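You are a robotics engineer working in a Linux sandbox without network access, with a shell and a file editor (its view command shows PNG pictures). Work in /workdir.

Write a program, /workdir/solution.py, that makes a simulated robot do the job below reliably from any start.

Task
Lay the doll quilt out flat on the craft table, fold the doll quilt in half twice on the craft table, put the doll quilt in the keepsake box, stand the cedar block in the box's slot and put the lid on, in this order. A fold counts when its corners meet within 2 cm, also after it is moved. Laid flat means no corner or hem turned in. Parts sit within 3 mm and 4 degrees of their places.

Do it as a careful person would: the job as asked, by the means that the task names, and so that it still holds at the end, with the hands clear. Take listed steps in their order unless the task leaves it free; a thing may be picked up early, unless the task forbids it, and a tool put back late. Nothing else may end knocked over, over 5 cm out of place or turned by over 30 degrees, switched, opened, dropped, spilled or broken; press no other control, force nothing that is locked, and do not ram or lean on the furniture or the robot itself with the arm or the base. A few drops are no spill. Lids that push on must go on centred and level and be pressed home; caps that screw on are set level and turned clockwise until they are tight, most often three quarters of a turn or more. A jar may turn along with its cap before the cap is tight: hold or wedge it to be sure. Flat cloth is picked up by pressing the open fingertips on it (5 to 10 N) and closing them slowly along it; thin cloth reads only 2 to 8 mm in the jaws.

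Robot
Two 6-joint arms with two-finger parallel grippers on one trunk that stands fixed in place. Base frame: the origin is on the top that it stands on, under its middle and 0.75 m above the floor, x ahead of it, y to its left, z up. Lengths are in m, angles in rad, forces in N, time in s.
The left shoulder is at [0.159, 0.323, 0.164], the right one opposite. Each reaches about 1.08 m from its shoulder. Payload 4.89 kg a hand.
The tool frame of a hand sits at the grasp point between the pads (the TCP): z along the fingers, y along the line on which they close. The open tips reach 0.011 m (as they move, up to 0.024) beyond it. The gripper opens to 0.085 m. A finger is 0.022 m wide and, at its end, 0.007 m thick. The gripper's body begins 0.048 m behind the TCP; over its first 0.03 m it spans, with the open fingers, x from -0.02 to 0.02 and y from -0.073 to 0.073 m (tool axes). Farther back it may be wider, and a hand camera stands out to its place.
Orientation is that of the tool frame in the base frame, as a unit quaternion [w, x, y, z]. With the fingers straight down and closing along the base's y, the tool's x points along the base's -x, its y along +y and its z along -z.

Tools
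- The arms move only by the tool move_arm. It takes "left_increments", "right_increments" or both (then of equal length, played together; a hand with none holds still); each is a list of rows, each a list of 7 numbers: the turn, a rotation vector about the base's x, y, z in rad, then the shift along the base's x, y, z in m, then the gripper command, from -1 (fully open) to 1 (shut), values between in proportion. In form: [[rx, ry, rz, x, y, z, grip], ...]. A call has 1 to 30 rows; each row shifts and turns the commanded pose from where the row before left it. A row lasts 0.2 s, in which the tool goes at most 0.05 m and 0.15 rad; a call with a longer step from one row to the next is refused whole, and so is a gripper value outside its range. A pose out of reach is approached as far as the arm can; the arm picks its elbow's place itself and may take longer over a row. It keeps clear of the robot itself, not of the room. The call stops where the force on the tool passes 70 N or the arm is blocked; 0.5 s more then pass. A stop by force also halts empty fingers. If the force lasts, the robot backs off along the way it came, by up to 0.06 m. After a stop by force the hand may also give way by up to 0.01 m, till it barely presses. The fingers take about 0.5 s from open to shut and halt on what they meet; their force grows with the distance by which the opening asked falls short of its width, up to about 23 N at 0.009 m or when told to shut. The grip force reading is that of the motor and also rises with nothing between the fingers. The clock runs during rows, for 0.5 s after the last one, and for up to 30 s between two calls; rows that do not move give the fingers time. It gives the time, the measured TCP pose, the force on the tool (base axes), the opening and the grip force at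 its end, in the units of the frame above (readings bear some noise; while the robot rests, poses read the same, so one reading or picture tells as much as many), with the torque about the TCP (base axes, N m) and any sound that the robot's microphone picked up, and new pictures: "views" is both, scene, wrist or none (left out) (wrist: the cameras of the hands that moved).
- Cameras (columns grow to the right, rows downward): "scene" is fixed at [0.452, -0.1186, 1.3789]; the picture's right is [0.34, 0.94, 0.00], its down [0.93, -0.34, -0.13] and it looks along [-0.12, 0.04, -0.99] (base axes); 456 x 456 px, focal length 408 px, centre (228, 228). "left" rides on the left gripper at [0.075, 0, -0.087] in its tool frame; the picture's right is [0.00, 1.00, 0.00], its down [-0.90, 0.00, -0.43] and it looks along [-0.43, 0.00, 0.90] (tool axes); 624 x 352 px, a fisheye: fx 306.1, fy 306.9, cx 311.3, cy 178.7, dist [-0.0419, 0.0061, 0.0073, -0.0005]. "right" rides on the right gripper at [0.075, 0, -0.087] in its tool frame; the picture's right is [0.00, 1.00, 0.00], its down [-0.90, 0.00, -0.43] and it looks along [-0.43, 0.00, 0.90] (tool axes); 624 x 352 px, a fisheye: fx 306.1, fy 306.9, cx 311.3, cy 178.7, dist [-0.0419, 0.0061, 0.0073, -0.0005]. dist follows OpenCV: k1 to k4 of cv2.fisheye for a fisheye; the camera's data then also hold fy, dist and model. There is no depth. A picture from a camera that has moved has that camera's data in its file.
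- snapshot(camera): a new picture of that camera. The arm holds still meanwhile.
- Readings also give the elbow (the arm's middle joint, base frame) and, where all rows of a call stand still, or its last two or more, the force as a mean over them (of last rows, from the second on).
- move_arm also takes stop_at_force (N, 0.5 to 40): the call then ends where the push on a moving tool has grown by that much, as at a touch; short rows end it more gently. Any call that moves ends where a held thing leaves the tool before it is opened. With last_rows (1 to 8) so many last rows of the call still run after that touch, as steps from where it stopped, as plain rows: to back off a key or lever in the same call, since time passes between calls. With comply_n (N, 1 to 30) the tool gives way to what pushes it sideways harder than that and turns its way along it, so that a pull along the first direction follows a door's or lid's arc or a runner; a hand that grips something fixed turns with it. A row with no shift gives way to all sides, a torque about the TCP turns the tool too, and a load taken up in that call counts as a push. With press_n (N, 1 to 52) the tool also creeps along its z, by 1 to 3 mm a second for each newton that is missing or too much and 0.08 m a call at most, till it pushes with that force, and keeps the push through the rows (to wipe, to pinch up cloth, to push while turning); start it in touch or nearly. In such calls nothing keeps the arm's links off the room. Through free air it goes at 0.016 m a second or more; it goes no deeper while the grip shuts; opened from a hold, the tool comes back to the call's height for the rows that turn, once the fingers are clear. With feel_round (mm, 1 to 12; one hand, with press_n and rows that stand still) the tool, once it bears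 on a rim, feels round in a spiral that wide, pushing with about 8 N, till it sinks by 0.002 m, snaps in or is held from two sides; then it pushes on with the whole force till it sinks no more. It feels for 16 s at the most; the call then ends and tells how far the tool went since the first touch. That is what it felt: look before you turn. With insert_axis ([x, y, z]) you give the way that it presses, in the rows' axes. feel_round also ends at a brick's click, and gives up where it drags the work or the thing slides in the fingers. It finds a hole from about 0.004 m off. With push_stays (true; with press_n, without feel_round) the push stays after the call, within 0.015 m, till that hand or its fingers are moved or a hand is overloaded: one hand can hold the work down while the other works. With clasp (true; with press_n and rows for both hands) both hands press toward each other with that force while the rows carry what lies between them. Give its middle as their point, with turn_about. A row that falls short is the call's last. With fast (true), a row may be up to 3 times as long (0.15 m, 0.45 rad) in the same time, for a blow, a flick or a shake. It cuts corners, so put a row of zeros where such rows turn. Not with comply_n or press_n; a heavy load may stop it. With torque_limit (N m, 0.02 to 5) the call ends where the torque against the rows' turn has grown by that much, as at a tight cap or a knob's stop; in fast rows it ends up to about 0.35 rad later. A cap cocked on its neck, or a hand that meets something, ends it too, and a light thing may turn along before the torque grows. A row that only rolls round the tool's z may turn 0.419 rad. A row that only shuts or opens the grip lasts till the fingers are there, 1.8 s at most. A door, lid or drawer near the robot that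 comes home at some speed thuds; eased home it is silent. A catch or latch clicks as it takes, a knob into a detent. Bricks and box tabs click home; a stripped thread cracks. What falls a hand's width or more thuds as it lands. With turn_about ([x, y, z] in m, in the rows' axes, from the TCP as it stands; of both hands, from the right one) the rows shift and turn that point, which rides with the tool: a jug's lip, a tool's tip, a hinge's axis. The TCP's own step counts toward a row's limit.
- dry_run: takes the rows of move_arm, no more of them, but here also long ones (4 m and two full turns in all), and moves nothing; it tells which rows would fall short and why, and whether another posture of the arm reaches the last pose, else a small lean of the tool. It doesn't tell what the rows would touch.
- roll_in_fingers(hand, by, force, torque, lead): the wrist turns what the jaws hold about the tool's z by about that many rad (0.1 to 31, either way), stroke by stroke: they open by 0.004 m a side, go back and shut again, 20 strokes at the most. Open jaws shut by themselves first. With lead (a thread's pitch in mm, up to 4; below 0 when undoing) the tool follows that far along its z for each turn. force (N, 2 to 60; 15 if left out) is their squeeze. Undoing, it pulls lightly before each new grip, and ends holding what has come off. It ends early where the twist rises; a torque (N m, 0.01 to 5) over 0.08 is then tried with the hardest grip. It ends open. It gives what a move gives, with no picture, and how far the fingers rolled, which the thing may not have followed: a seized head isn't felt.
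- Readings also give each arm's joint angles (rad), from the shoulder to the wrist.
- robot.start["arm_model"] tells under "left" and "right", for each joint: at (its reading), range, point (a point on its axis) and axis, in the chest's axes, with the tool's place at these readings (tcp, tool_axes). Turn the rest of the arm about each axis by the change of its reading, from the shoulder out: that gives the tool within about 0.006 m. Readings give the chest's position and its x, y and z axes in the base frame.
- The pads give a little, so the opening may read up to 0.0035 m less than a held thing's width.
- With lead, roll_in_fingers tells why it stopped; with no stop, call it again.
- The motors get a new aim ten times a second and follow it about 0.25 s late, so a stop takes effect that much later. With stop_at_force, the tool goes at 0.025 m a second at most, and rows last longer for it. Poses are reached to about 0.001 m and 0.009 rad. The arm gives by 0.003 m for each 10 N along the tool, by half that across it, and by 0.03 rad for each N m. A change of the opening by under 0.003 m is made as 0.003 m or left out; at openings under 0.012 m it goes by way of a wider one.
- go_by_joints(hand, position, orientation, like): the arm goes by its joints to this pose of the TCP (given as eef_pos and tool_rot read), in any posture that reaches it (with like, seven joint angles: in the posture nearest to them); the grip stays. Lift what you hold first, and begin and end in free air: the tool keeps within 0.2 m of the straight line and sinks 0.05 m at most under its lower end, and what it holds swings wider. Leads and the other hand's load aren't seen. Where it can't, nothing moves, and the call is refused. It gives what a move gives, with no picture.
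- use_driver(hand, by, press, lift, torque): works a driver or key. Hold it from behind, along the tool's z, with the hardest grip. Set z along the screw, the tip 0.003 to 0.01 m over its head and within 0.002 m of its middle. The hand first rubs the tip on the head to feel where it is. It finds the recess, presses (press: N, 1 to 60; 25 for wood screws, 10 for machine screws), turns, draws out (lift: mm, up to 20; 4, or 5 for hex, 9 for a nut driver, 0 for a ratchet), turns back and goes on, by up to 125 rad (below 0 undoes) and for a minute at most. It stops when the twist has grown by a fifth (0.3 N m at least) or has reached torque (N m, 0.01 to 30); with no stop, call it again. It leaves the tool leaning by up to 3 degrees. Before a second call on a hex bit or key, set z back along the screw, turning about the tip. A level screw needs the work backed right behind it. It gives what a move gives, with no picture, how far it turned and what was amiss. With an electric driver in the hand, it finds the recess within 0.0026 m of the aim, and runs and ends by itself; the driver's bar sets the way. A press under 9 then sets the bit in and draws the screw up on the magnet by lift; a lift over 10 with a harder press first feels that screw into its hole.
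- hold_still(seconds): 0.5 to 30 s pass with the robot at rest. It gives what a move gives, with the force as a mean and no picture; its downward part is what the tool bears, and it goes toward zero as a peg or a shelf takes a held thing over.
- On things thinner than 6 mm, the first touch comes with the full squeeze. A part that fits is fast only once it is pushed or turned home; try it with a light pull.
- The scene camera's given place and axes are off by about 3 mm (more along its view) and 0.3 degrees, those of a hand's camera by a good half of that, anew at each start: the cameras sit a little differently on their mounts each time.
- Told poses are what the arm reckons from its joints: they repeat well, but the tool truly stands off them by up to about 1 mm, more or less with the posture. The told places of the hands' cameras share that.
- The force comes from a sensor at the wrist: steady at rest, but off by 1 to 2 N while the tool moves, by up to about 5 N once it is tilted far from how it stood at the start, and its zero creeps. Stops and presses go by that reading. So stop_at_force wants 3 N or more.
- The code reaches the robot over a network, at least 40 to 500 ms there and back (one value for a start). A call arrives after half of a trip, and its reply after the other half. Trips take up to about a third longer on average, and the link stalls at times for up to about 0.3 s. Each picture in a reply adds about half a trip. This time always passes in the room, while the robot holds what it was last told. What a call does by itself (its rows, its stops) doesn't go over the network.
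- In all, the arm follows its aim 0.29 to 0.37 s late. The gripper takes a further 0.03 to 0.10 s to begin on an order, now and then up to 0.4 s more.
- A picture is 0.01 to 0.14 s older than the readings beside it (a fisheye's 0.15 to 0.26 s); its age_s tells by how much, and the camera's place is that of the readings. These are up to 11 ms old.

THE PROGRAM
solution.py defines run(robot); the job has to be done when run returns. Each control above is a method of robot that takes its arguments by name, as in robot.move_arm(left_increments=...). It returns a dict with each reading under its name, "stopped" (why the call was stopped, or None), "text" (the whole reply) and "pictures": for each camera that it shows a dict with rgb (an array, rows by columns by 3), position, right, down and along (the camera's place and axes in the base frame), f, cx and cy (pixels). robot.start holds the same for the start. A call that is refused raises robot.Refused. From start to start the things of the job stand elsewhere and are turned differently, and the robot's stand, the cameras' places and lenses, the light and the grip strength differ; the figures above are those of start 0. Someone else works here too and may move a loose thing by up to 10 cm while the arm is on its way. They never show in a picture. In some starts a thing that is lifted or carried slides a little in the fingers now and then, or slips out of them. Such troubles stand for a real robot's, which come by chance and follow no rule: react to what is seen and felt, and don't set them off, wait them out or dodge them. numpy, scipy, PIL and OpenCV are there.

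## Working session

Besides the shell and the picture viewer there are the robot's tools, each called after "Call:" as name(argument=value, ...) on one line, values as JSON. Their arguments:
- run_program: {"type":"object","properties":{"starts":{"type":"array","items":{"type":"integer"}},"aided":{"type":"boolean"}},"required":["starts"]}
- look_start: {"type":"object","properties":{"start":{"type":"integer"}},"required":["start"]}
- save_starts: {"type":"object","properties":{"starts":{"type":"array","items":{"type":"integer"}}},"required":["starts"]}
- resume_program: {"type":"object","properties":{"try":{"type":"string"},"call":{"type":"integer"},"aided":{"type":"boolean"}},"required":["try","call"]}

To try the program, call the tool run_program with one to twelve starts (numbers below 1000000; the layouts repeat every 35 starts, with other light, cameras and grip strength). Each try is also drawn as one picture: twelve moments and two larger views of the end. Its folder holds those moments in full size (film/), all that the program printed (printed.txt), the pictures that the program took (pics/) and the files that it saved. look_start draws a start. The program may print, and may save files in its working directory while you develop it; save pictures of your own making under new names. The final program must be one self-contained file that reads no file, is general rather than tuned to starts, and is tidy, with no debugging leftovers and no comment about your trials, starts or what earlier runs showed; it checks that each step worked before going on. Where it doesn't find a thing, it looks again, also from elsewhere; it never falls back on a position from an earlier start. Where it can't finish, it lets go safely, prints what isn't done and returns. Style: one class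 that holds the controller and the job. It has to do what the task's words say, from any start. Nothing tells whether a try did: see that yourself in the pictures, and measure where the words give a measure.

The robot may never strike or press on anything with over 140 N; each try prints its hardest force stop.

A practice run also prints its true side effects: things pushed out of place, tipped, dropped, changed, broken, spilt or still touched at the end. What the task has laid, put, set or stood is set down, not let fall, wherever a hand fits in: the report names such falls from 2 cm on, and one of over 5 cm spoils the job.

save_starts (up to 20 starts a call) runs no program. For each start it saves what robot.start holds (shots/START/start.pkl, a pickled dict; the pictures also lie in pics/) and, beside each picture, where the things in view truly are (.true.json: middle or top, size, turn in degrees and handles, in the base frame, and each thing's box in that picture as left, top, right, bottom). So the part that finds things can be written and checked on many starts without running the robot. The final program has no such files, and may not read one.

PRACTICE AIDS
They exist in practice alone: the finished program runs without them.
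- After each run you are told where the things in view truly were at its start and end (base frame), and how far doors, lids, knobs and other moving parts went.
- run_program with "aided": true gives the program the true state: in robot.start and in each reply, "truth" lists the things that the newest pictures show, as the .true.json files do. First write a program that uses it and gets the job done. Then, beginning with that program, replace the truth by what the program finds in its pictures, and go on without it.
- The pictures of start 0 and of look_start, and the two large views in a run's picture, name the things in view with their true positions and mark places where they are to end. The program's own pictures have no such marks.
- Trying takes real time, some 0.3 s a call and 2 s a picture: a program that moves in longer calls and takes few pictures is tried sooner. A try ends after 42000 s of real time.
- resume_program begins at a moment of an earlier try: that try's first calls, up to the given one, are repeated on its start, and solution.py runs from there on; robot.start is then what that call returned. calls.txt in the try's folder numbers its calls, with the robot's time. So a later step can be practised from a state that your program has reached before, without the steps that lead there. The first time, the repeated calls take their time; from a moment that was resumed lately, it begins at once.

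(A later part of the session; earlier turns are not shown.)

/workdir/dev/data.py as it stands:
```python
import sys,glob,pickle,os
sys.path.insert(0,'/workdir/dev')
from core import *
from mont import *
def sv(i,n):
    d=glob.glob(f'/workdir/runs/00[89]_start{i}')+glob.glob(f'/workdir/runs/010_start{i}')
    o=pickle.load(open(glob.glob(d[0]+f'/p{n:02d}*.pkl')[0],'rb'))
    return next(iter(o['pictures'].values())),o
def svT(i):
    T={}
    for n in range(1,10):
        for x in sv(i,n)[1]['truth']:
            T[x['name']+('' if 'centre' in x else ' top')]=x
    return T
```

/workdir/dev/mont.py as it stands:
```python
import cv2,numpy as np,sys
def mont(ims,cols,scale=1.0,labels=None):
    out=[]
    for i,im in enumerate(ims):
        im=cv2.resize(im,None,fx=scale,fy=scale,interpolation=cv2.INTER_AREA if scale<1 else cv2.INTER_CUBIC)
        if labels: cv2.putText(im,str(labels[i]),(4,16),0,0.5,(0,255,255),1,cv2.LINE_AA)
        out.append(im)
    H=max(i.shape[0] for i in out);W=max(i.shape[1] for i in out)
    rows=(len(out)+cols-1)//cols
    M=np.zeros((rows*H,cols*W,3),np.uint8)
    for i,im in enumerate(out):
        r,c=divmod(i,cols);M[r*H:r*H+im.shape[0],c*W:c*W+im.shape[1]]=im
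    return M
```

View /workdir/viz/a.png

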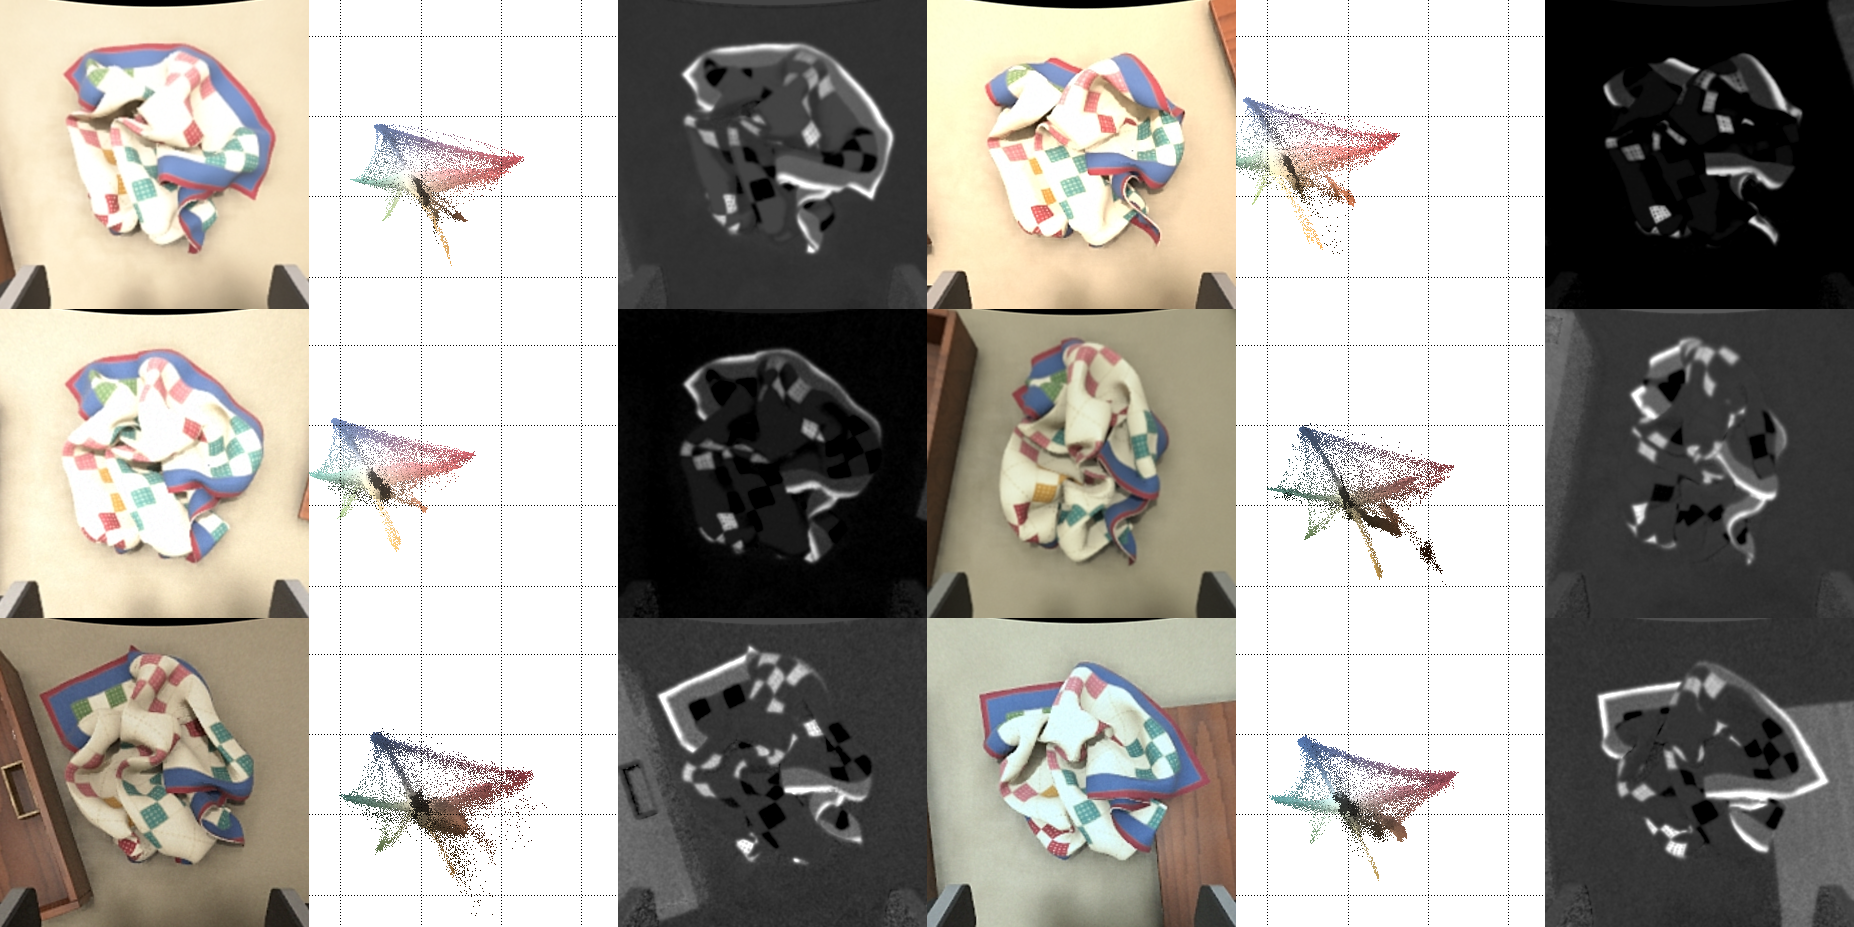

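```bash
mkdir -p /workdir/src && cd /workdir && cat > dev/build.py <<'EOF'
import glob
open('/workdir/dev/job.py','w').write('\n'.join(open(f).read() for f in sorted(glob.glob('/workdir/src/*.py'))))
EOF
cat > src/10_head.py <<'EOF'
"""Flatten the doll quilt, fold it twice, box it, stand the cedar block in the slot, put the lid on.

Lengths are in metres and angles in degrees, in the base frame. The pose of a hand is
[x, y, z, spin, lean_x, lean_y]: the fingers point down and close across the bearing `spin`,
and the hand's body then leans toward the vector `lean` by that vector's length.
The place of a thing is [x, y, yaw].
"""
import cv2
import numpy as np
from scipy.optimize import least_squares
from scipy.sparse.csgraph import shortest_path
from scipy.spatial.transform import Rotation

HANDS = ("left", "right")
SIDE = {"left": 1, "right": -1}
ARM_BASE = np.array([0.06, 0.42])            # the left arm's; the right one's is mirrored
CAMERA_MOUNT = np.array([0.075, 0.0, -0.087])
OPEN = 0.085

QUILT = 0.375                                # side of the square quilt
BOX_HALF = np.array([0.133, 0.153])          # half sides of the box and of its lid
RIM_Z = 0.064
FLOOR_Z = 0.006
LID_Z = 0.014                                # top face of the lid while it lies on the table
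SLOT_OFFSET = 0.1215                         # from the box's middle, along its long side
SLOT_Z = 0.02
BLOCK = np.array([0.05, 0.018, 0.044])

# How the table is shared out while the quilt is worked on.
WORK = np.array([0.455, 0.05])
BOX_ASIDE = np.array([0.52, -0.315, 0.0])
LID_ASIDE = np.array([0.325, 0.565, 90.0])


def unit(angle):
    return np.stack([np.cos(np.radians(angle)), np.sin(np.radians(angle))], -1)


def bearing(vector):
    return np.degrees(np.arctan2(vector[..., 1], vector[..., 0]))


def wrap(angle, period=360.0):
    return (angle + period / 2) % period - period / 2


def length(vector):
    return np.linalg.norm(vector, axis=-1)


def placed(place, points):
    """Points given in a thing's own axes, in the base frame."""
    return place[:2] + np.asarray(points) @ np.array([unit(place[2]), unit(place[2] + 90)])


def attitude(spin, lean_x=0.0, lean_y=0.0):
    """The tool's axes as the columns of a matrix."""
    lean = Rotation.from_rotvec([-lean_y, lean_x, 0.0], degrees=True)
    return (lean * Rotation.from_euler("ZY", [spin, 180], degrees=True)).as_matrix()


class Job:
    """The controller and the job. A step that fails its check raises RuntimeError."""

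    def __init__(self, robot):
        self.robot = robot
        self.state = robot.hold_still(seconds=0.5)
        self.jaw = {hand: OPEN for hand in HANDS}
        self.tint = {}
EOF
cat > src/20_motion.py <<'EOF'
    # ------------------------------------------------------------------ motion

    def pose(self, hand):
        w, x, y, z = self.state[hand + "_tool_rot"]
        axes = Rotation.from_quat([x, y, z, w]).as_matrix()
        lean = unit(bearing(-axes[:2, 2])) * np.degrees(np.arccos(np.clip(-axes[2, 2], -1, 1)))
        spin = bearing((attitude(0, *lean).T @ axes)[:2, 0] * [1, -1])
        joints = np.degrees(self.state[hand + "_joint angles"])
        wound = SIDE[hand] * (joints[6] - joints[0])
        return np.array([*self.state[hand + "_eef_pos"], wound + wrap(spin - wound), *lean])

    def opening(self, hand):
        return self.state[hand + "_opening"]

    @staticmethod
    def heading(hand, point):
        """The spin at which the wrist is in the middle of its range over this point."""
        offset = np.asarray(point[:2]) - ARM_BASE * [1, SIDE[hand]]
        return bearing(offset) + SIDE[hand] * np.degrees(np.arcsin(0.133 / max(length(offset), 0.2)))

    def spin_for(self, hand, point, spin, period=360.0):
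        middle = self.heading(hand, point)
        return middle + np.clip(wrap(spin - middle, period), -165, 165)

    @staticmethod
    def overhang(width):
        """How far the fingertips reach beyond the tool point at this opening."""
        return np.sqrt(0.057 ** 2 - (width / 2 - 0.006) ** 2) - 0.033

    def tip_at(self, point, z, spin, lean=(0, 0), width=0.0, finger=None):
        """The pose with the fingertips, or the one on the side `finger`, at this point."""
        axes = attitude(spin, *lean)
        position = np.array([*point, z]) - axes[:, 2] * self.overhang(width)
        if finger is not None:
            position -= np.sign(axes[:2, 1] @ finger) * axes[:, 1] * width / 2
        return np.array([*position, spin, *lean])

    @staticmethod
    def row(start, end, width):
        turn = Rotation.from_matrix(attitude(*end[3:]) @ attitude(*start[3:]).T).as_rotvec()
        grip = float(np.clip(1 - 2 * width / OPEN, -1, 1))
        return [*turn.tolist(), *(end - start)[:3].tolist(), grip]

    def play(self, steps, **options):
        """Runs, for each hand, a list of (pose, opening) that begins where the hand is aimed.

        Tells whether all rows ran.
        """
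        rows = {hand: [self.row(a[0], *b) for a, b in zip(s, s[1:])] for hand, s in steps.items()}
        for hand, s in steps.items():
            self.jaw[hand] = s[-1][1]
        for first in range(0, len(next(iter(rows.values()))), 30):
            part = {hand + "_increments": r[first:first + 30] for hand, r in rows.items()}
            self.state = self.robot.move_arm(**part, **options)
            if self.state["stopped"]:
                return False
        return True

    def try_move(self, paths, speed=0.2, jaw=None, wait=0, **options):
        """Takes the hands in step through their poses and tells whether they got there."""
        paths = {hand: np.vstack([self.pose(hand), path]) for hand, path in paths.items()}
        legs = np.abs(np.diff(list(paths.values()), axis=1))
        turn = legs[..., 3] + length(legs[..., 4:])
        counts = np.ceil(np.maximum(length(legs[..., :3]) / (0.2 * speed), turn / 8).max(0) + 1e-6)
        steps = {}
        for hand, path in paths.items():
            poses = [path[0]]
            for start, end, count in zip(path, path[1:], counts):
                poses += list(np.linspace(start, end, int(count) + 1)[1:])
            width = self.jaw[hand] if jaw is None else jaw
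            steps[hand] = [(pose, width) for pose in poses + poses[-1:] * wait]
        return self.play(steps, **options) and all(
            length(self.pose(hand)[:3] - path[-1, :3]) < 0.012 for hand, path in paths.items())

    def move(self, paths, **options):
        if not self.try_move(paths, **options):
            raise RuntimeError(self.state["stopped"] or "a hand did not reach its pose")

    def shifted(self, hand, x=0.0, y=0.0, z=0.0):
        return self.pose(hand) + [x, y, z, 0, 0, 0]

    def travel(self, goals, height=0.16, **options):
        """Goes up, over and down to the goals."""
        paths = {}
        for hand, goal in goals.items():
            start, goal = self.pose(hand), np.asarray(goal, float)
            paths[hand] = [np.maximum(pose, [-1, -1, height, -999, -99, -99]) for pose in (start, goal)] + [goal]
        self.move(paths, **options)

    def park(self, *hands):
        self.travel({hand: [0.45, 0.56 * SIDE[hand], 0.3, 0, 0, 0] for hand in hands}, height=0.2)

    def grip(self, hands, width, rows=4):
        self.play({hand: [(self.pose(hand), width)] * (rows + 1) for hand in hands})

    def touch(self, hand, depth, force=4.0):
        """Lowers the hand till it meets something, and tells whether it did."""
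        self.try_move({hand: self.shifted(hand, z=-depth)}, stop_at_force=force)
        return bool(self.state["stopped"])

    def wrench(self, hand):
        return np.array([self.state[hand + "_wrist_force"], self.state[hand + "_torque"]])
EOF
cat > src/30_cameras.py <<'EOF'
    # ------------------------------------------------------------------ cameras

    @staticmethod
    def project(picture, points):
        offset = points - picture["position"]
        x, y, z = (offset @ picture[axis] for axis in ("right", "down", "along"))
        radius = np.hypot(x, y) + 1e-12
        angle = np.minimum(np.arctan2(radius, z), 1.5)
        scale = angle * np.polyval([*picture["dist"][::-1], 1], angle ** 2) / radius
        return np.stack([picture["cx"] + picture["f"] * x * scale,
                         picture["cy"] + picture["fy"] * y * scale], -1) - 0.5

    def sample(self, picture, points, z):
        """(redness, blueness, brightness) against the table's at points of a level plane; 0 if unseen."""
        points = np.concatenate([points, np.full(points.shape[:-1] + (1,), z)], -1)
        pixels = self.project(picture, points).astype(np.float32).reshape(len(points), -1, 2)
        return cv2.remap(picture["colour"], pixels, None, cv2.INTER_LINEAR).reshape(points.shape)

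    @staticmethod
    def grid(centre, half, step):
        offsets = [np.arange(-h, h + step / 2, step) for h in np.broadcast_to(half, 2)]
        return np.asarray(centre[:2]) + np.stack(np.meshgrid(*offsets, indexing="ij"), -1)

    def develop(self, hand, picture):
        """Adds to a picture its colours as log ratios, with the camera's tint of the table taken off."""
        for key in ("position", "right", "down", "along"):
            picture[key] = np.asarray(picture[key], float)
        log = np.log(cv2.GaussianBlur(picture["rgb"].astype(np.float32), (0, 0), 0.6) + 8)
        red, green, blue = np.moveaxis(log, -1, 0)
        picture["colour"] = np.dstack([red - green, blue - green, green])
        if hand not in self.tint:
            seen = self.sample(picture, self.grid((0.38, 0.08), (0.28, 0.52), 0.005), 0).reshape(-1, 3)
            seen = seen[(seen[:, 0] < 0.27) & (seen[:, 1] < 0) & (seen[:, 2] > 4.2)]
            self.tint[hand] = np.median(seen, 0)
        picture["colour"] -= self.tint[hand]
        return picture

    def snap(self, hand):
        self.state = self.robot.hold_still(seconds=0.5)
        return self.develop(hand, dict(self.robot.snapshot(camera=hand)["pictures"][hand]))

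    def look(self, hand, spot, height, spin=None):
        """A picture from straight above the spot, which then lies clear of the open fingers."""
        spin = self.spin_for(hand, spot, self.heading(hand, spot) + 90 * SIDE[hand] if spin is None else spin)
        lean = 13 * unit(spin)
        position = np.array([*spot[:2], height]) - attitude(spin, *lean) @ CAMERA_MOUNT
        self.travel({hand: [*position, spin, *lean]}, height=min(0.2, position[2]), jaw=OPEN)
        return self.snap(hand)

    @staticmethod
    def wood(colour):
        red, blue = colour[..., 0], colour[..., 1]
        return np.clip(np.minimum(red + blue, 1.5 * red - blue) / 0.2, 0, 1)
EOF
cat > src/40_find_rigid.py <<'EOF'
    # ------------------------------------------------------------------ finding box, lid and block

    def match_outline(self, picture, z, spot):
        """The rough place of the box's or the lid's outline near the spot, or None."""
        points = self.grid(spot, 0.44, 0.005)
        wood = self.wood(self.sample(picture, points, z)) * (points[..., 0] > 0.12)
        offsets = self.grid((0, 0), 0.23, 0.005)
        best, score = None, 0.4
        for yaw in range(0, 180, 5):
            beyond = np.max(np.abs(placed(np.array([0, 0, -yaw]), offsets)) - BOX_HALF, -1)
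            inner, outer = (beyond < 0) & (beyond > -0.03), (beyond > 0) & (beyond < 0.02)
            match = cv2.filter2D(wood, -1, inner / inner.sum() - outer / outer.sum(),
                                 borderType=cv2.BORDER_CONSTANT)
            match[length(points - spot[:2]) > 0.25] = 0
            if match.max() > score:
                best, score = np.array([*points.reshape(-1, 2)[match.argmax()], yaw]), match.max()
        return best

    def fit_outline(self, picture, z, place):
        """Fits the outline's four edges; gives the place and the share of the edges that agree."""
        normals = np.repeat([(1, 0), (-1, 0), (0, 1), (0, -1)], 20, 0)
        tangents = normals[:, ::-1] * [-1, 1]
        edge = (normals + tangents * np.tile(np.linspace(-0.9, 0.9, 20), 4)[:, None]) * BOX_HALF
        model = np.column_stack([normals, (tangents * -edge).sum(1), np.ones(len(edge))])
        for reach in (0.02, 0.008):
            across = np.arange(-reach, reach, 0.0005)
            points = (edge[:, None, None] + normals[:, None, None] * across[:, None, None]
                      + tangents[:, None, None] * np.linspace(-0.005, 0.005, 7)[:, None])
            colour = self.sample(picture, placed(place, points), z).mean(2)
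            profile = colour[..., 0] + 0.5 * colour[..., 1]
            slope = cv2.GaussianBlur(-np.gradient(profile, axis=1), (13, 1), 2.5)
            found = across[slope.argmax(1)]
            fit = least_squares(lambda p: model @ p - found, np.zeros(4), loss="cauchy", f_scale=0.001)
            place = np.array([*placed(place, fit.x[:2]), place[2] + np.degrees(fit.x[2])])
        self.dev_grow = fit.x[3]
        return place, np.mean((np.abs(fit.fun) < 0.002) & (slope.max(1) > 0.008)) * (abs(fit.x[3]) < 0.006)

    def has_knob(self, picture, z, place):
        ring = unit(np.arange(0, 360, 15))[None]
        knob, around = (self.sample(picture, place[:2] + ring * radius, z)[0] for radius in (0.007, 0.035))
        return (np.median(around[:, 0] + around[:, 1]) - np.median(knob[:, 0] + knob[:, 1]) > 0.1
                and np.median(self.wood(around)) > 0.4)

    def toward_slot(self, picture, box):
        """The box's place, with the yaw chosen so that the slot lies on its +y side."""
        along = np.linspace(-0.024, 0.024, 15)
        across = np.arange(-0.02, 0.016, 0.001) + SLOT_OFFSET
        points = np.stack(np.meshgrid(along, across), -1)

        def paleness(place):
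            colour = self.sample(picture, placed(place, points), SLOT_Z)
            profile = np.median(colour[..., 2] - colour[..., 0] - colour[..., 1], 1)
            ridge = profile[4:-4] - np.maximum(profile[:-8], profile[8:])
            return (ridge[:-23] + ridge[23:]).max()

        return max(box, box + [0, 0, 180], key=paleness)

    def find(self, hand, spot, lid, z, exact=False):
        """The place of the lid or the box whose outline lies at height z, looked for about the spot.

        An exact place is the mean of two views half a turn apart, in which the errors of the
        camera's mounting cancel.
        """
        for step in ((0, 0), (0.06, -0.12), (0.06, 0.12), (0, 0)):
            aim, spin = np.asarray(spot[:2]) + step, None
            for _ in range(3):
                picture = self.look(hand, aim, z + 0.4, spin)
                place = self.match_outline(picture, z, aim)
                if place is None:
                    break
                place, share = self.fit_outline(picture, z, place)
                if share > 0.6 and length(place[:2] - aim) < 0.07 and self.has_knob(picture, z, place) == lid:
                    place = place if lid else self.toward_slot(picture, place)
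                    if not exact:
                        return place
                    views = [self.fit_outline(self.look(hand, place, z + 0.36, place[2] + turn), z, place)
                             for turn in (0, 180)]
                    if min(share for _, share in views) > 0.6:
                        return np.mean([place for place, _ in views], 0)
                aim, spin = place[:2], self.spin_for(hand, place, place[2], 180)
        raise RuntimeError("the %s was not found" % ("lid" if lid else "box"))

    def block_outline(self, picture, spot):
        """Directions in the picture and how far the block's outline reaches along each, or None."""
        red, blue = picture["colour"][..., 0], picture["colour"][..., 1]
        salmon = cv2.morphologyEx(((red > 0.2) & (red + blue > 0.1) & (blue < 0.08)).astype(np.uint8),
                                  cv2.MORPH_OPEN, np.ones((3, 3)))
        return salmon

EOF
python dev/build.py && cat > dev/t_rigid.py <<'EOF'
import sys,time;sys.path.insert(0,'/workdir/dev')
from data import sv,svT
from job import *
J=Job.__new__(Job);E={0:[],1:[]}
for i in range(35):
    J.tint={};T=svT(i)
    for lid,n,name,z in((1,2,'keepsake box lid',LID_Z),(0,3,'keepsake box',RIM_Z)):
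        p,o=sv(i,n);p=J.develop(str(n),p);t=[x for x in o['truth'] if x['name']==name][-1]
        g=J.match_outline(p,z,np.array(t['centre'][:2])+[0.08,-0.06])
        if g is None: print(i,name,'none');continue
        f,s=J.fit_outline(p,z,g);k=J.has_knob(p,z,f)
        if not lid: f=J.toward_slot(p,f)
        e=[*(f[:2]-t['centre'][:2])*1000,wrap(f[2]-t['yaw'],180 if lid else 360),s,J.dev_grow*1000];E[lid].append(e)
        if k!=lid or s<0.8 or abs(e[2])>1 or np.hypot(*e[:2])>4.5: print(i,name,k,np.round(e,2))
for l in E: print(l,np.round(np.mean(E[l],0),2),np.round(np.std(E[l],0),2))
EOF
time python dev/t_rigid.py
```

```text
0 keepsake box False [ 2.05 -4.47  0.5   0.81 -4.05]
1 keepsake box lid False [ 2.74  1.37 -0.73  0.96 -0.64]
2 keepsake box False [-2.09 -1.72 -0.29  0.7  -1.98]
5 keepsake box lid False [ 1.    1.58 -0.39  1.    0.6 ]
7 keepsake box False [-0.39 -1.01 -0.    0.78 -0.03]
8 keepsake box lid False [ 1.08  0.57 -0.23  0.91  0.7 ]
8 keepsake box False [ 1.84 -1.73  0.24  0.72 -0.36]
9 keepsake box False [ 5.17 -5.1   0.13  0.86 -5.45]
10 keepsake box False [-6.03 -2.75 -0.06  0.81 -3.47]
11 keepsake box lid False [-0.32  0.67  0.19  1.   -1.21]
11 keepsake box False [  5.2   -3.74 179.65   0.79  -3.85]
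12 keepsake box False [ 1.21 -1.4  -0.67  0.74 -0.21]
13 keepsake box lid False [ 1.81 -2.78  0.33  0.95 -0.36]
13 keepsake box False [ 3.77 -3.43  0.55  0.88 -5.12]
14 keepsake box False [-0.2  -1.58  0.11  0.7  -1.87]
15 keepsake box False [ 6.47 -0.54 -0.13  0.85 -4.93]
18 keepsake box False [ 2.26 -4.43  0.19  0.82 -3.49]
19 keepsake box lid False [ 0.59 -0.77  0.05  1.    0.01]
19 keepsake box False [ -0.85  -5.03 179.66   0.69   0.23]
20 keepsake box False [ 4.41 -2.39  0.2   0.75 -2.17]
23 keepsake box False [ 0.28  0.18 -0.23  0.71 -1.66]
24 keepsake box lid False [ 1.96 -2.86  0.02  1.    0.52]
24 keepsake box False [  -0.41   -0.74 -179.66    0.54    0.17]
26 keepsake box False [-2.51 -4.76  0.06  0.59 -3.76]
27 keepsake box False [-2.21  0.95 -0.    0.75 -0.88]
28 keepsake box False [ -2.09  -0.41 179.82   0.34  -0.32]
29 keepsake box False [ 0.68 -2.53  0.5   0.57 -0.83]
30 keepsake box lid False [ 1.65  1.99  0.48  1.   -0.76]
30 keepsake box False [-0.47 -0.67  0.15  0.79 -1.86]
31 keepsake box False [ 0.88 -0.35  0.35  0.71 -1.34]
32 keepsake box lid False [ 0.98 -3.86  0.51  0.99  0.45]
0 [ 0.71 -1.53 10.37  0.8  -1.96] [ 2.49  2.15 59.86  0.14  1.55]
1 [ 0.63 -0.7   0.07  0.96 -0.74] [1.3  1.61 0.31 0.05 0.76]
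real	0m11.372s
user	0m10.250s
sys	0m0.381s
```

```bash
cd /workdir && python - <<'EOF'
import re
s=open('src/40_find_rigid.py').read()
s=s.replace('''        for reach in (0.02, 0.008):''','''        for reach, by_shade in ((0.02, 0), (0.008, 0), (0.003, 1)):''')
s=s.replace('''            profile = colour[..., 0] + 0.5 * colour[..., 1]
''','''            profile = self.wood(colour) * 0.3 - by_shade * colour[..., 2]
''')
s=s.replace("(13, 1), 2.5)","(9, 1), 1.5)")
open('src/40_find_rigid.py','w').write(s)
s=open('dev/t_rigid.py').read()
s=s.replace("        if k!=lid or","        ring=unit(np.arange(0,360,15))[None];K=[J.sample(p,f[:2]+ring*r,z)[0] for r in(0.007,0.035,0.08)]\n        if k!=lid: print(np.round([np.median(x,0) for x in K],2).tolist())\n        if k!=lid or")
open('dev/t_rigid.py','w').write(s)
EOF
python dev/build.py; python dev/t_rigid.py
```

```text
0 keepsake box False [-0.86  0.35  0.48  0.78 -0.03]
[[0.03999999910593033, -0.10999999940395355, 0.18000000715255737], [0.07000000029802322, 0.07000000029802322, 0.019999999552965164], [0.12999999523162842, 0.029999999329447746, -0.10999999940395355]]
1 keepsake box lid False [ 2.5   2.18 -0.59  0.91  0.24]
2 keepsake box False [-2.38 -0.4  -0.25  0.78 -1.81]
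[[0.05000000074505806, -0.10999999940395355, 0.1599999964237213], [0.09000000357627869, 0.07000000029802322, -0.029999999329447746], [0.14000000059604645, 0.029999999329447746, -0.12999999523162842]]
5 keepsake box lid False [ 1.44  1.75 -0.45  1.    1.44]
6 keepsake box False [ 0.63 -1.   -0.05  0.66 -0.64]
[[-0.05999999865889549, -0.03999999910593033, 0.18000000715255737], [0.029999999329447746, 0.05999999865889549, 0.05999999865889549], [0.11999999731779099, 0.029999999329447746, -0.07999999821186066]]
8 keepsake box lid False [ 1.01  1.22 -0.26  1.    1.42]
[[0.03999999910593033, -0.10999999940395355, 0.14000000059604645], [0.07000000029802322, 0.07000000029802322, -0.009999999776482582], [0.12999999523162842, 0.03999999910593033, -0.11999999731779099]]
11 keepsake box lid False [-0.05  1.11  0.12  0.96 -0.65]
[[-0.019999999552965164, -0.07999999821186066, 0.10999999940395355], [0.07000000029802322, 0.05999999865889549, -0.03999999910593033], [0.14000000059604645, 0.029999999329447746, -0.1599999964237213]]
13 keepsake box lid False [ 2.12 -2.17  0.19  0.92  0.17]
15 keepsake box False [  3.46   4.15 179.9    0.81   0.02]
18 keepsake box False [   0.01   -0.31 -179.72    1.      0.56]
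[[0.07999999821186066, -0.11999999731779099, 0.17000000178813934], [0.07000000029802322, 0.07999999821186066, 0.019999999552965164], [0.11999999731779099, 0.029999999329447746, -0.10999999940395355]]
19 keepsake box lid False [0.92 0.36 0.04 1.   0.77]
19 keepsake box False [ -0.18  -4.88 179.57   0.9    0.86]
20 keepsake box False [ 5.46 -3.07 -0.05  0.78 -1.56]
23 keepsake box False [-0.57  0.53 -0.23  0.76 -1.15]
[[0.05999999865889549, -0.11999999731779099, 0.1599999964237213], [0.07999999821186066, 0.07000000029802322, 0.009999999776482582], [0.14000000059604645, 0.03999999910593033, -0.10999999940395355]]
24 keepsake box lid False [ 2.31 -2.63 -0.04  0.98  1.16]
24 keepsake box False [  -0.43   -0.66 -179.48    0.92    1.  ]
25 keepsake box False [-0.09 -3.6   0.51  0.78 -1.74]
26 keepsake box False [  3.57  -1.94 179.94   0.88   1.34]
27 keepsake box False [-2.19  2.44 -0.08  0.78 -0.31]
28 keepsake box False [ -2.69  -1.1  179.8    0.98   1.  ]
[[0.029999999329447746, -0.10000000149011612, 0.15000000596046448], [0.09000000357627869, 0.07000000029802322, -0.15000000596046448], [0.14000000059604645, 0.019999999552965164, -0.23000000417232513]]
30 keepsake box lid False [ 1.82  1.92  0.5   1.   -0.22]
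[[0.05999999865889549, -0.10999999940395355, 0.1899999976158142], [0.07999999821186066, 0.05999999865889549, -0.019999999552965164], [0.12999999523162842, 0.029999999329447746, -0.12999999523162842]]
32 keepsake box lid False [ 1.77 -3.6   0.43  0.96  1.42]
32 keepsake box False [-0.56 -1.5  -0.4   0.79 -1.46]
0 [ 0.43 -0.46 10.36  0.88 -0.55] [ 1.75  1.98 73.69  0.09  1.04]
1 [ 0.74 -0.62  0.06  0.98 -0.32] [1.37 1.64 0.31 0.03 0.96]
```

```bash
cd /workdir && sed -i 's/np.minimum(red + blue, 1.5 \* red - blue) \/ 0.2/np.minimum(red + blue, 3 * red) \/ 0.2/' src/30_cameras.py && python dev/build.py && python - <<'EOF'
import sys;sys.path.insert(0,'/workdir/dev')
from data import sv,svT,mont
from job import *
J=Job.__new__(Job);ims=[]
for i in(15,19,20,28):
    J.tint={};p,o=sv(i,3);p=J.develop('r',p);t=[x for x in o['truth'] if x['name']=='keepsake box'][-1]
    pl=np.array([*t['centre'][:2],t['yaw']]);G=placed(pl,J.grid((0,0),(0.15,0.17),0.0008))
    uv=J.project(p,np.dstack([G,np.full(G.shape[:2],RIM_Z)])).astype(np.float32)
    im=cv2.remap(p['rgb'],uv,None,cv2.INTER_CUBIC)[:,:,::-1].copy();c=J.sample(p,G,RIM_Z)
    w=np.dstack([np.clip(128+250*(c[...,0]+c[...,1]),0,255).astype(np.uint8)]*3)
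    for x in(im,w):
        x[[21,354],::6]=(0,255,0);x[::6,[21,404]]=(0,255,0)
    ims+=[im,w]
cv2.imwrite('viz/a.png',mont(ims[::2]+ims[1::2],4,1))
EOF
```

```text
(no output)
```

View /workdir/viz/a.png

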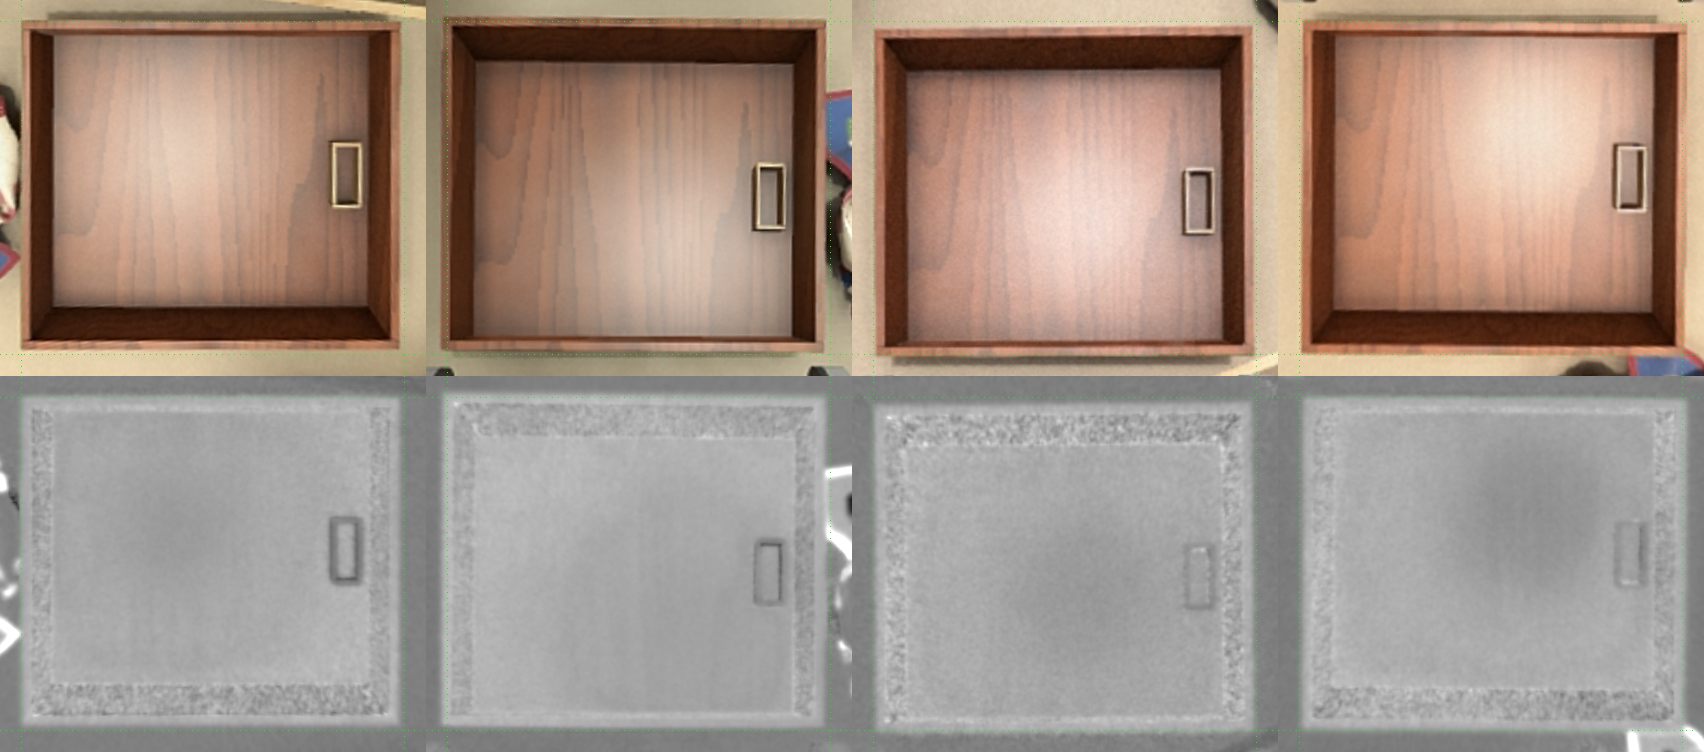

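```bash
cd /workdir && python - <<'EOF'
s=open('src/40_find_rigid.py').read()
s=s.replace("for reach, by_shade in ((0.02, 0), (0.008, 0), (0.003, 1)):","for reach in (0.02, 0.008):")
s=s.replace("profile = self.wood(colour) * 0.3 - by_shade * colour[..., 2]","profile = np.clip(colour[..., 0] + colour[..., 1], -0.05, 0.35)")
s=s.replace("(9, 1), 1.5)","(13, 1), 2.5)").replace("slope.max(1) > 0.008","slope.max(1) > 0.005")
s=s.replace("for radius in (0.007, 0.035))","for radius in (0.007, 0.07))").replace("np.median(self.wood(around)) > 0.4","np.mean(self.wood(around) > 0.3) > 0.7")
a=s.index("    def toward_slot");b=s.index("    def find(")
s=s[:a]+'''    def toward_slot(self, picture, box):
        """The empty box's place, with the yaw chosen so that the slot lies on its +y side."""
        points = self.grid((0, SLOT_OFFSET), (0.036, 0.007), 0.001)

        def crossings(place):
            shade = np.median(self.sample(picture, placed(place, points), SLOT_Z)[..., 2], 1)
            return np.sum((shade[2:] - shade[:-2]) ** 2)

        return max(box, box + [0, 0, 180], key=crossings)

'''+s[b:s.index("    def block_outline")]
s=s.replace("""                    place = place if lid else self.toward_slot(picture, place)
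""","""                    if len(spot) > 2:
                        place[2] = spot[2] + wrap(place[2] - spot[2], 180)
                    elif not lid:
                        place = self.toward_slot(picture, place)
""")
s+='''    def find_box(self, exact=False):
        self.box = self.find("right", self.box, False, RIM_Z, exact)

    def find_lid(self, hand, exact=False):
        self.lid = self.find(hand, self.lid, True, LID_Z, exact)

    def block_pixels(self, picture, spot, within):
        """The pixels of the cedar-coloured patch of the block's size nearest to the spot, or None."""
        red, blue = picture["colour"][..., 0], picture["colour"][..., 1]
        cedar = ((red > 0.17) & (red + blue > 0.1) & (blue < 0.1)).astype(np.uint8)
        for place, z in ((self.lid, LID_Z), (self.box, RIM_Z)):
            points = placed(place, self.grid((0, 0), BOX_HALF + 0.004, 0.002)).reshape(-1, 2)
            for level in (0, z):
                pixels = self.project(picture, np.insert(points, 2, level, 1)).astype(np.int32)
                cv2.polylines(cedar, pixels[:, None, None].repeat(2, 1), False, 0, 4)
        cedar = cv2.morphologyEx(cedar, cv2.MORPH_OPEN, np.ones((4, 4)))
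        count, labels, stats, middles = cv2.connectedComponentsWithStats(cedar)
        scale = length(picture["position"] - [*spot[:2], 0.03]) / picture["f"]
        area = stats[:, cv2.CC_STAT_AREA] * scale ** 2
        off = length(middles - self.project(picture, np.array([*spot[:2], 0.03]))) * scale
        fitting = [i for i in range(1, count) if 0.0005 < area[i] < 0.005 and off[i] < within]
        return np.argwhere(labels == min(fitting, key=off.__getitem__))[:, ::-1] if fitting else None

    def fit_block(self, views, spot):
        """The block's middle and axes (length, thickness, height) that match its outline in all views."""
        corners = BLOCK / 2 * np.array([(i, j, k) for i in (-1, 1) for j in (-1, 1) for k in (-1, 1)])
        directions = unit(np.arange(0, 360, 15)).T
        extents = [(pixels @ directions).max(0) for _, pixels in views]

        def misfit(p):
            points = p[:3] * 0.1 + Rotation.from_rotvec(p[3:6]).apply(corners)
            return np.concatenate([(self.project(picture, points) @ directions).max(0) + p[6] - extent
                                   for (picture, _), extent in zip(views, extents)])

        guesses = [Rotation.from_euler("ZXY", [yaw, *tip], degrees=True).as_rotvec()
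                   for yaw in range(0, 180, 45) for tip in ((0, 0), (90, 0), (0, 90))]
        fit = min((least_squares(misfit, [*np.multiply(spot, 10), 0.2, *guess, 0], loss="soft_l1", max_nfev=40)
                   for guess in guesses), key=lambda fit: fit.cost)
        self.dev_fit = np.median(np.abs(fit.fun)), fit.x[6]
        if np.median(np.abs(fit.fun)) > 1.5 or abs(fit.x[6]) > 3:
            return None
        return fit.x[:3] * 0.1, Rotation.from_rotvec(fit.x[3:6]).as_matrix()

    def spot_block(self, hand, places):
        """Roughly where the block is, seen from the first of these places that shows it."""
        for place in places:
            picture = self.look(hand, place, 0.42)
            pixels = self.block_pixels(picture, place, 0.25)
            if pixels is not None:
                points = self.grid(place, 0.35, 0.003).reshape(-1, 2)
                off = length(self.project(picture, np.insert(points, 2, 0.025, 1)) - pixels.mean(0))
                return points[off.argmin()]
        raise RuntimeError("the cedar block was not found")

    def measure_block(self, hand, spot):
        """The block's middle and axes, from three views round the spot."""
        views = []
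        for turn in (-120, 0, 120):
            self.travel({hand: [*spot, 0.15, self.heading(hand, spot) + turn, 0, 0]}, height=0.15, jaw=OPEN)
            picture = self.snap(hand)
            views.append((picture, self.block_pixels(picture, spot, 0.04)))
        block = None if any(pixels is None for _, pixels in views) else self.fit_block(views, spot)
        if block is None:
            raise RuntimeError("the cedar block could not be measured")
        return block
'''
open('src/40_find_rigid.py','w').write(s)
s=open('src/10_head.py').read()
s=s.replace("        self.tint = {}\n","        self.tint = {}\n        self.box = np.array([0.48, -0.25])       # where to look first; yaws are added once they are seen\n        self.lid = np.array([0.42, 0.4])\n")
s=s.replace("LID_ASIDE = np.array([0.325, 0.565, 90.0])","LID_ASIDE = np.array([0.33, 0.55])\nHANDOVER = np.array([0.46, 0.17])")
open('src/10_head.py','w').write(s)
EOF
cat > src/60_rigid_steps.py <<'EOF'
    # ------------------------------------------------------------------ box, lid and block

    def slide_box(self, goal):
        """Takes the box by a long wall and slides it to the goal."""
        for _ in range(5):
            self.find_box()
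            turn = wrap(goal[2] - self.box[2], 180)
            if length(goal[:2] - self.box[:2]) < 0.015 and abs(turn) < 5:
                return
            outward = self.box[2] + (180 if abs(wrap(self.box[2] + turn / 2)) > 90 else 0)
            spin = self.spin_for("right", self.box, outward + 90 + turn / 2, 180) - turn / 2
            path = [[*(self.box[:2] + (goal[:2] - self.box[:2]) * min(1, 2 * t)
                       + unit(outward + turn * t) * (BOX_HALF[0] - 0.004)), RIM_Z - 0.004, spin + turn * t, 0, 0]
                    for t in np.linspace(0, 1, 9)]
            self.travel({"right": np.add(path[0], [0, 0, 0.04, 0, 0, 0])}, jaw=0.035)
            if not self.touch("right", 0.04, force=8):
                self.grip(["right"], 0)
                if 0.004 < self.opening("right") < 0.014:
                    self.try_move({"right": path[1:]}, speed=0.06)
                    self.box = np.array([*goal[:2], self.box[2] + turn])
                self.grip(["right"], 0.035)
            self.move({"right": self.shifted("right", z=0.08)})
        raise RuntimeError("the box could not be slid to its place")

    def take_knob(self, hand, z, spin):
        """Takes the lid, whose top lies at height z, by its knob."""
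        self.travel({hand: [*self.lid[:2], z + 0.06, spin, 0, 0]}, jaw=0.055)
        if self.touch(hand, 0.034, force=8):
            raise RuntimeError("the fingers met something over the lid")
        self.grip([hand], 0)
        if not 0.012 < self.opening(hand) < 0.04:
            raise RuntimeError("the lid's knob is not in the fingers")

    def set_down(self, hand, depth, width):
        """Lowers what the hand holds till it is borne, lets go and draws back."""
        if not self.touch(hand, depth):
            raise RuntimeError("nothing bore what was being set down")
        self.grip([hand], width)
        pose = self.pose(hand)
        self.move({hand: self.shifted(hand, *(attitude(*pose[3:])[:, 2] * -0.06))}, speed=0.1)

    def carry_lid(self, goal):
        """Moves the lid over the table with the left hand."""
        self.find_lid("left")
        turn = wrap(goal[2] - self.lid[2], 180) if len(goal) > 2 else 0
        spin = self.spin_for("left", self.lid, self.heading("left", goal) - turn / 2)
        self.take_knob("left", LID_Z, spin)
        z = self.pose("left")[2]
        self.move({"left": [[*self.lid[:2], z + 0.07, spin, 0, 0], [*goal[:2], z + 0.07, spin + turn, 0, 0],
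                            [*goal[:2], z + 0.01, spin + turn, 0, 0]]}, speed=0.1)
        self.lid = np.array([*goal[:2], self.lid[2] + turn])
        self.set_down("left", 0.025, 0.055)
EOF
python dev/build.py; python dev/t_rigid.py; cat > dev/harness.py <<'EOF'
import sys,pickle,time;sys.path.insert(0,'/workdir/dev')
from job import *
import job
np.set_printoptions(precision=3,suppress=True,linewidth=200)
def variant():
    f='/workdir/dev/counter';n=int(open(f).read());open(f,'w').write(str(n+1));return n
class Spy:
    def __init__(s,r): s.r=r;s.start=r.start;s.Refused=r.Refused;s.truth={};s.n=0;s.tag='';s.log=open('log.txt','w')
    def note(s,*a): print(*a,file=s.log,flush=True)
    def __getattr__(s,name):
        def f(**k):
            o=getattr(s.r,name)(**k)
            for t in o.get('truth') or []:
                if 'centre' in t: s.truth[t['name']]=t
            if name=='snapshot':
                s.n+=1;pickle.dump(o,open(f'p{s.n:02d}_{s.tag}.pkl','wb'))
            for l in o['text'].split('\n'):
                if 'reach' in l or 'sound' in l or 'heard' in l: s.note('   !',s.n,s.tag,l[:160])
            if o.get('stopped') and 'as was asked' not in o['stopped']: s.note('   stopped',s.n,s.tag,o['stopped'][:120])
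            return o
        return f
def err(J,name,place,period=180):
    t=J.robot.truth.get(name)
    return t and np.round([*(place[:2]-t['centre'][:2])*1000,wrap(place[2]-t['yaw'],period)],1)
def st(J,h): return f"{h[0]} {J.pose(h)} f{J.state[h+'_wrist_force']} t{J.state[h+'_torque']} w{J.opening(h)}"
EOF
cat > solution.py <<'EOF'
import sys;sys.path.insert(0,'/workdir/dev')
from harness import *
def run(robot):
    R=Spy(robot);J=Job(R)
    J.park(*HANDS);J.find_box(True);print('box',err(J,'keepsake box',J.box,360),J.dev_grow);home=J.box.copy()
    J.slide_box(BOX_ASIDE);print('aside',J.box,R.n)
    J.slide_box(home);print('home',J.box-home,R.n);J.park('right')
    J.find_lid('left',True);print('lid',err(J,'keepsake box lid',J.lid),J.dev_grow)
    J.travel({'left':[*(J.lid[:2]+[0.05,0]),0.06,0,0,0]},jaw=0);J.touch('left',0.04);print('lid top',J.pose('left')[2]-0.024)
    J.take_knob('left',LID_Z,0);print(st(J,'left'))
    J.move({'left':J.shifted('left',z=0.2)},wait=3);print(st(J,'left'))
    J.move({'right':[0.45,-0.05,0.2,90,0,-45]});J.snap('right');J.park('right')
    J.move({'left':J.shifted('left',z=-0.19)});J.set_down('left',0.03,0.055)
    s=J.spot_block('left',[(0.6,0.38)]);c,A=J.measure_block('left',s);t=R.truth['cedar block']
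    print('block',(c-t['centre'])*1000,A[2],wrap(bearing(A[:2,0])-t['yaw'],180),t['tilt'],J.dev_fit)
EOF
```

```text
[[-0.05999999865889549, 0.10000000149011612, 0.07000000029802322], [-0.009999999776482582, 0.07999999821186066, 0.019999999552965164], [0.10999999940395355, 0.05000000074505806, -0.1599999964237213]]
7 keepsake box True [-0.06 -0.65 -0.03  1.   -0.33]
19 keepsake box False [-0.79 -4.78 -0.36  0.94  0.24]
0 [ 0.2  -0.41  0.1   0.98 -0.96] [1.51 1.85 0.33 0.03 0.84]
1 [ 0.56 -0.55  0.06  0.99 -0.89] [1.29 1.61 0.32 0.03 0.74]
```

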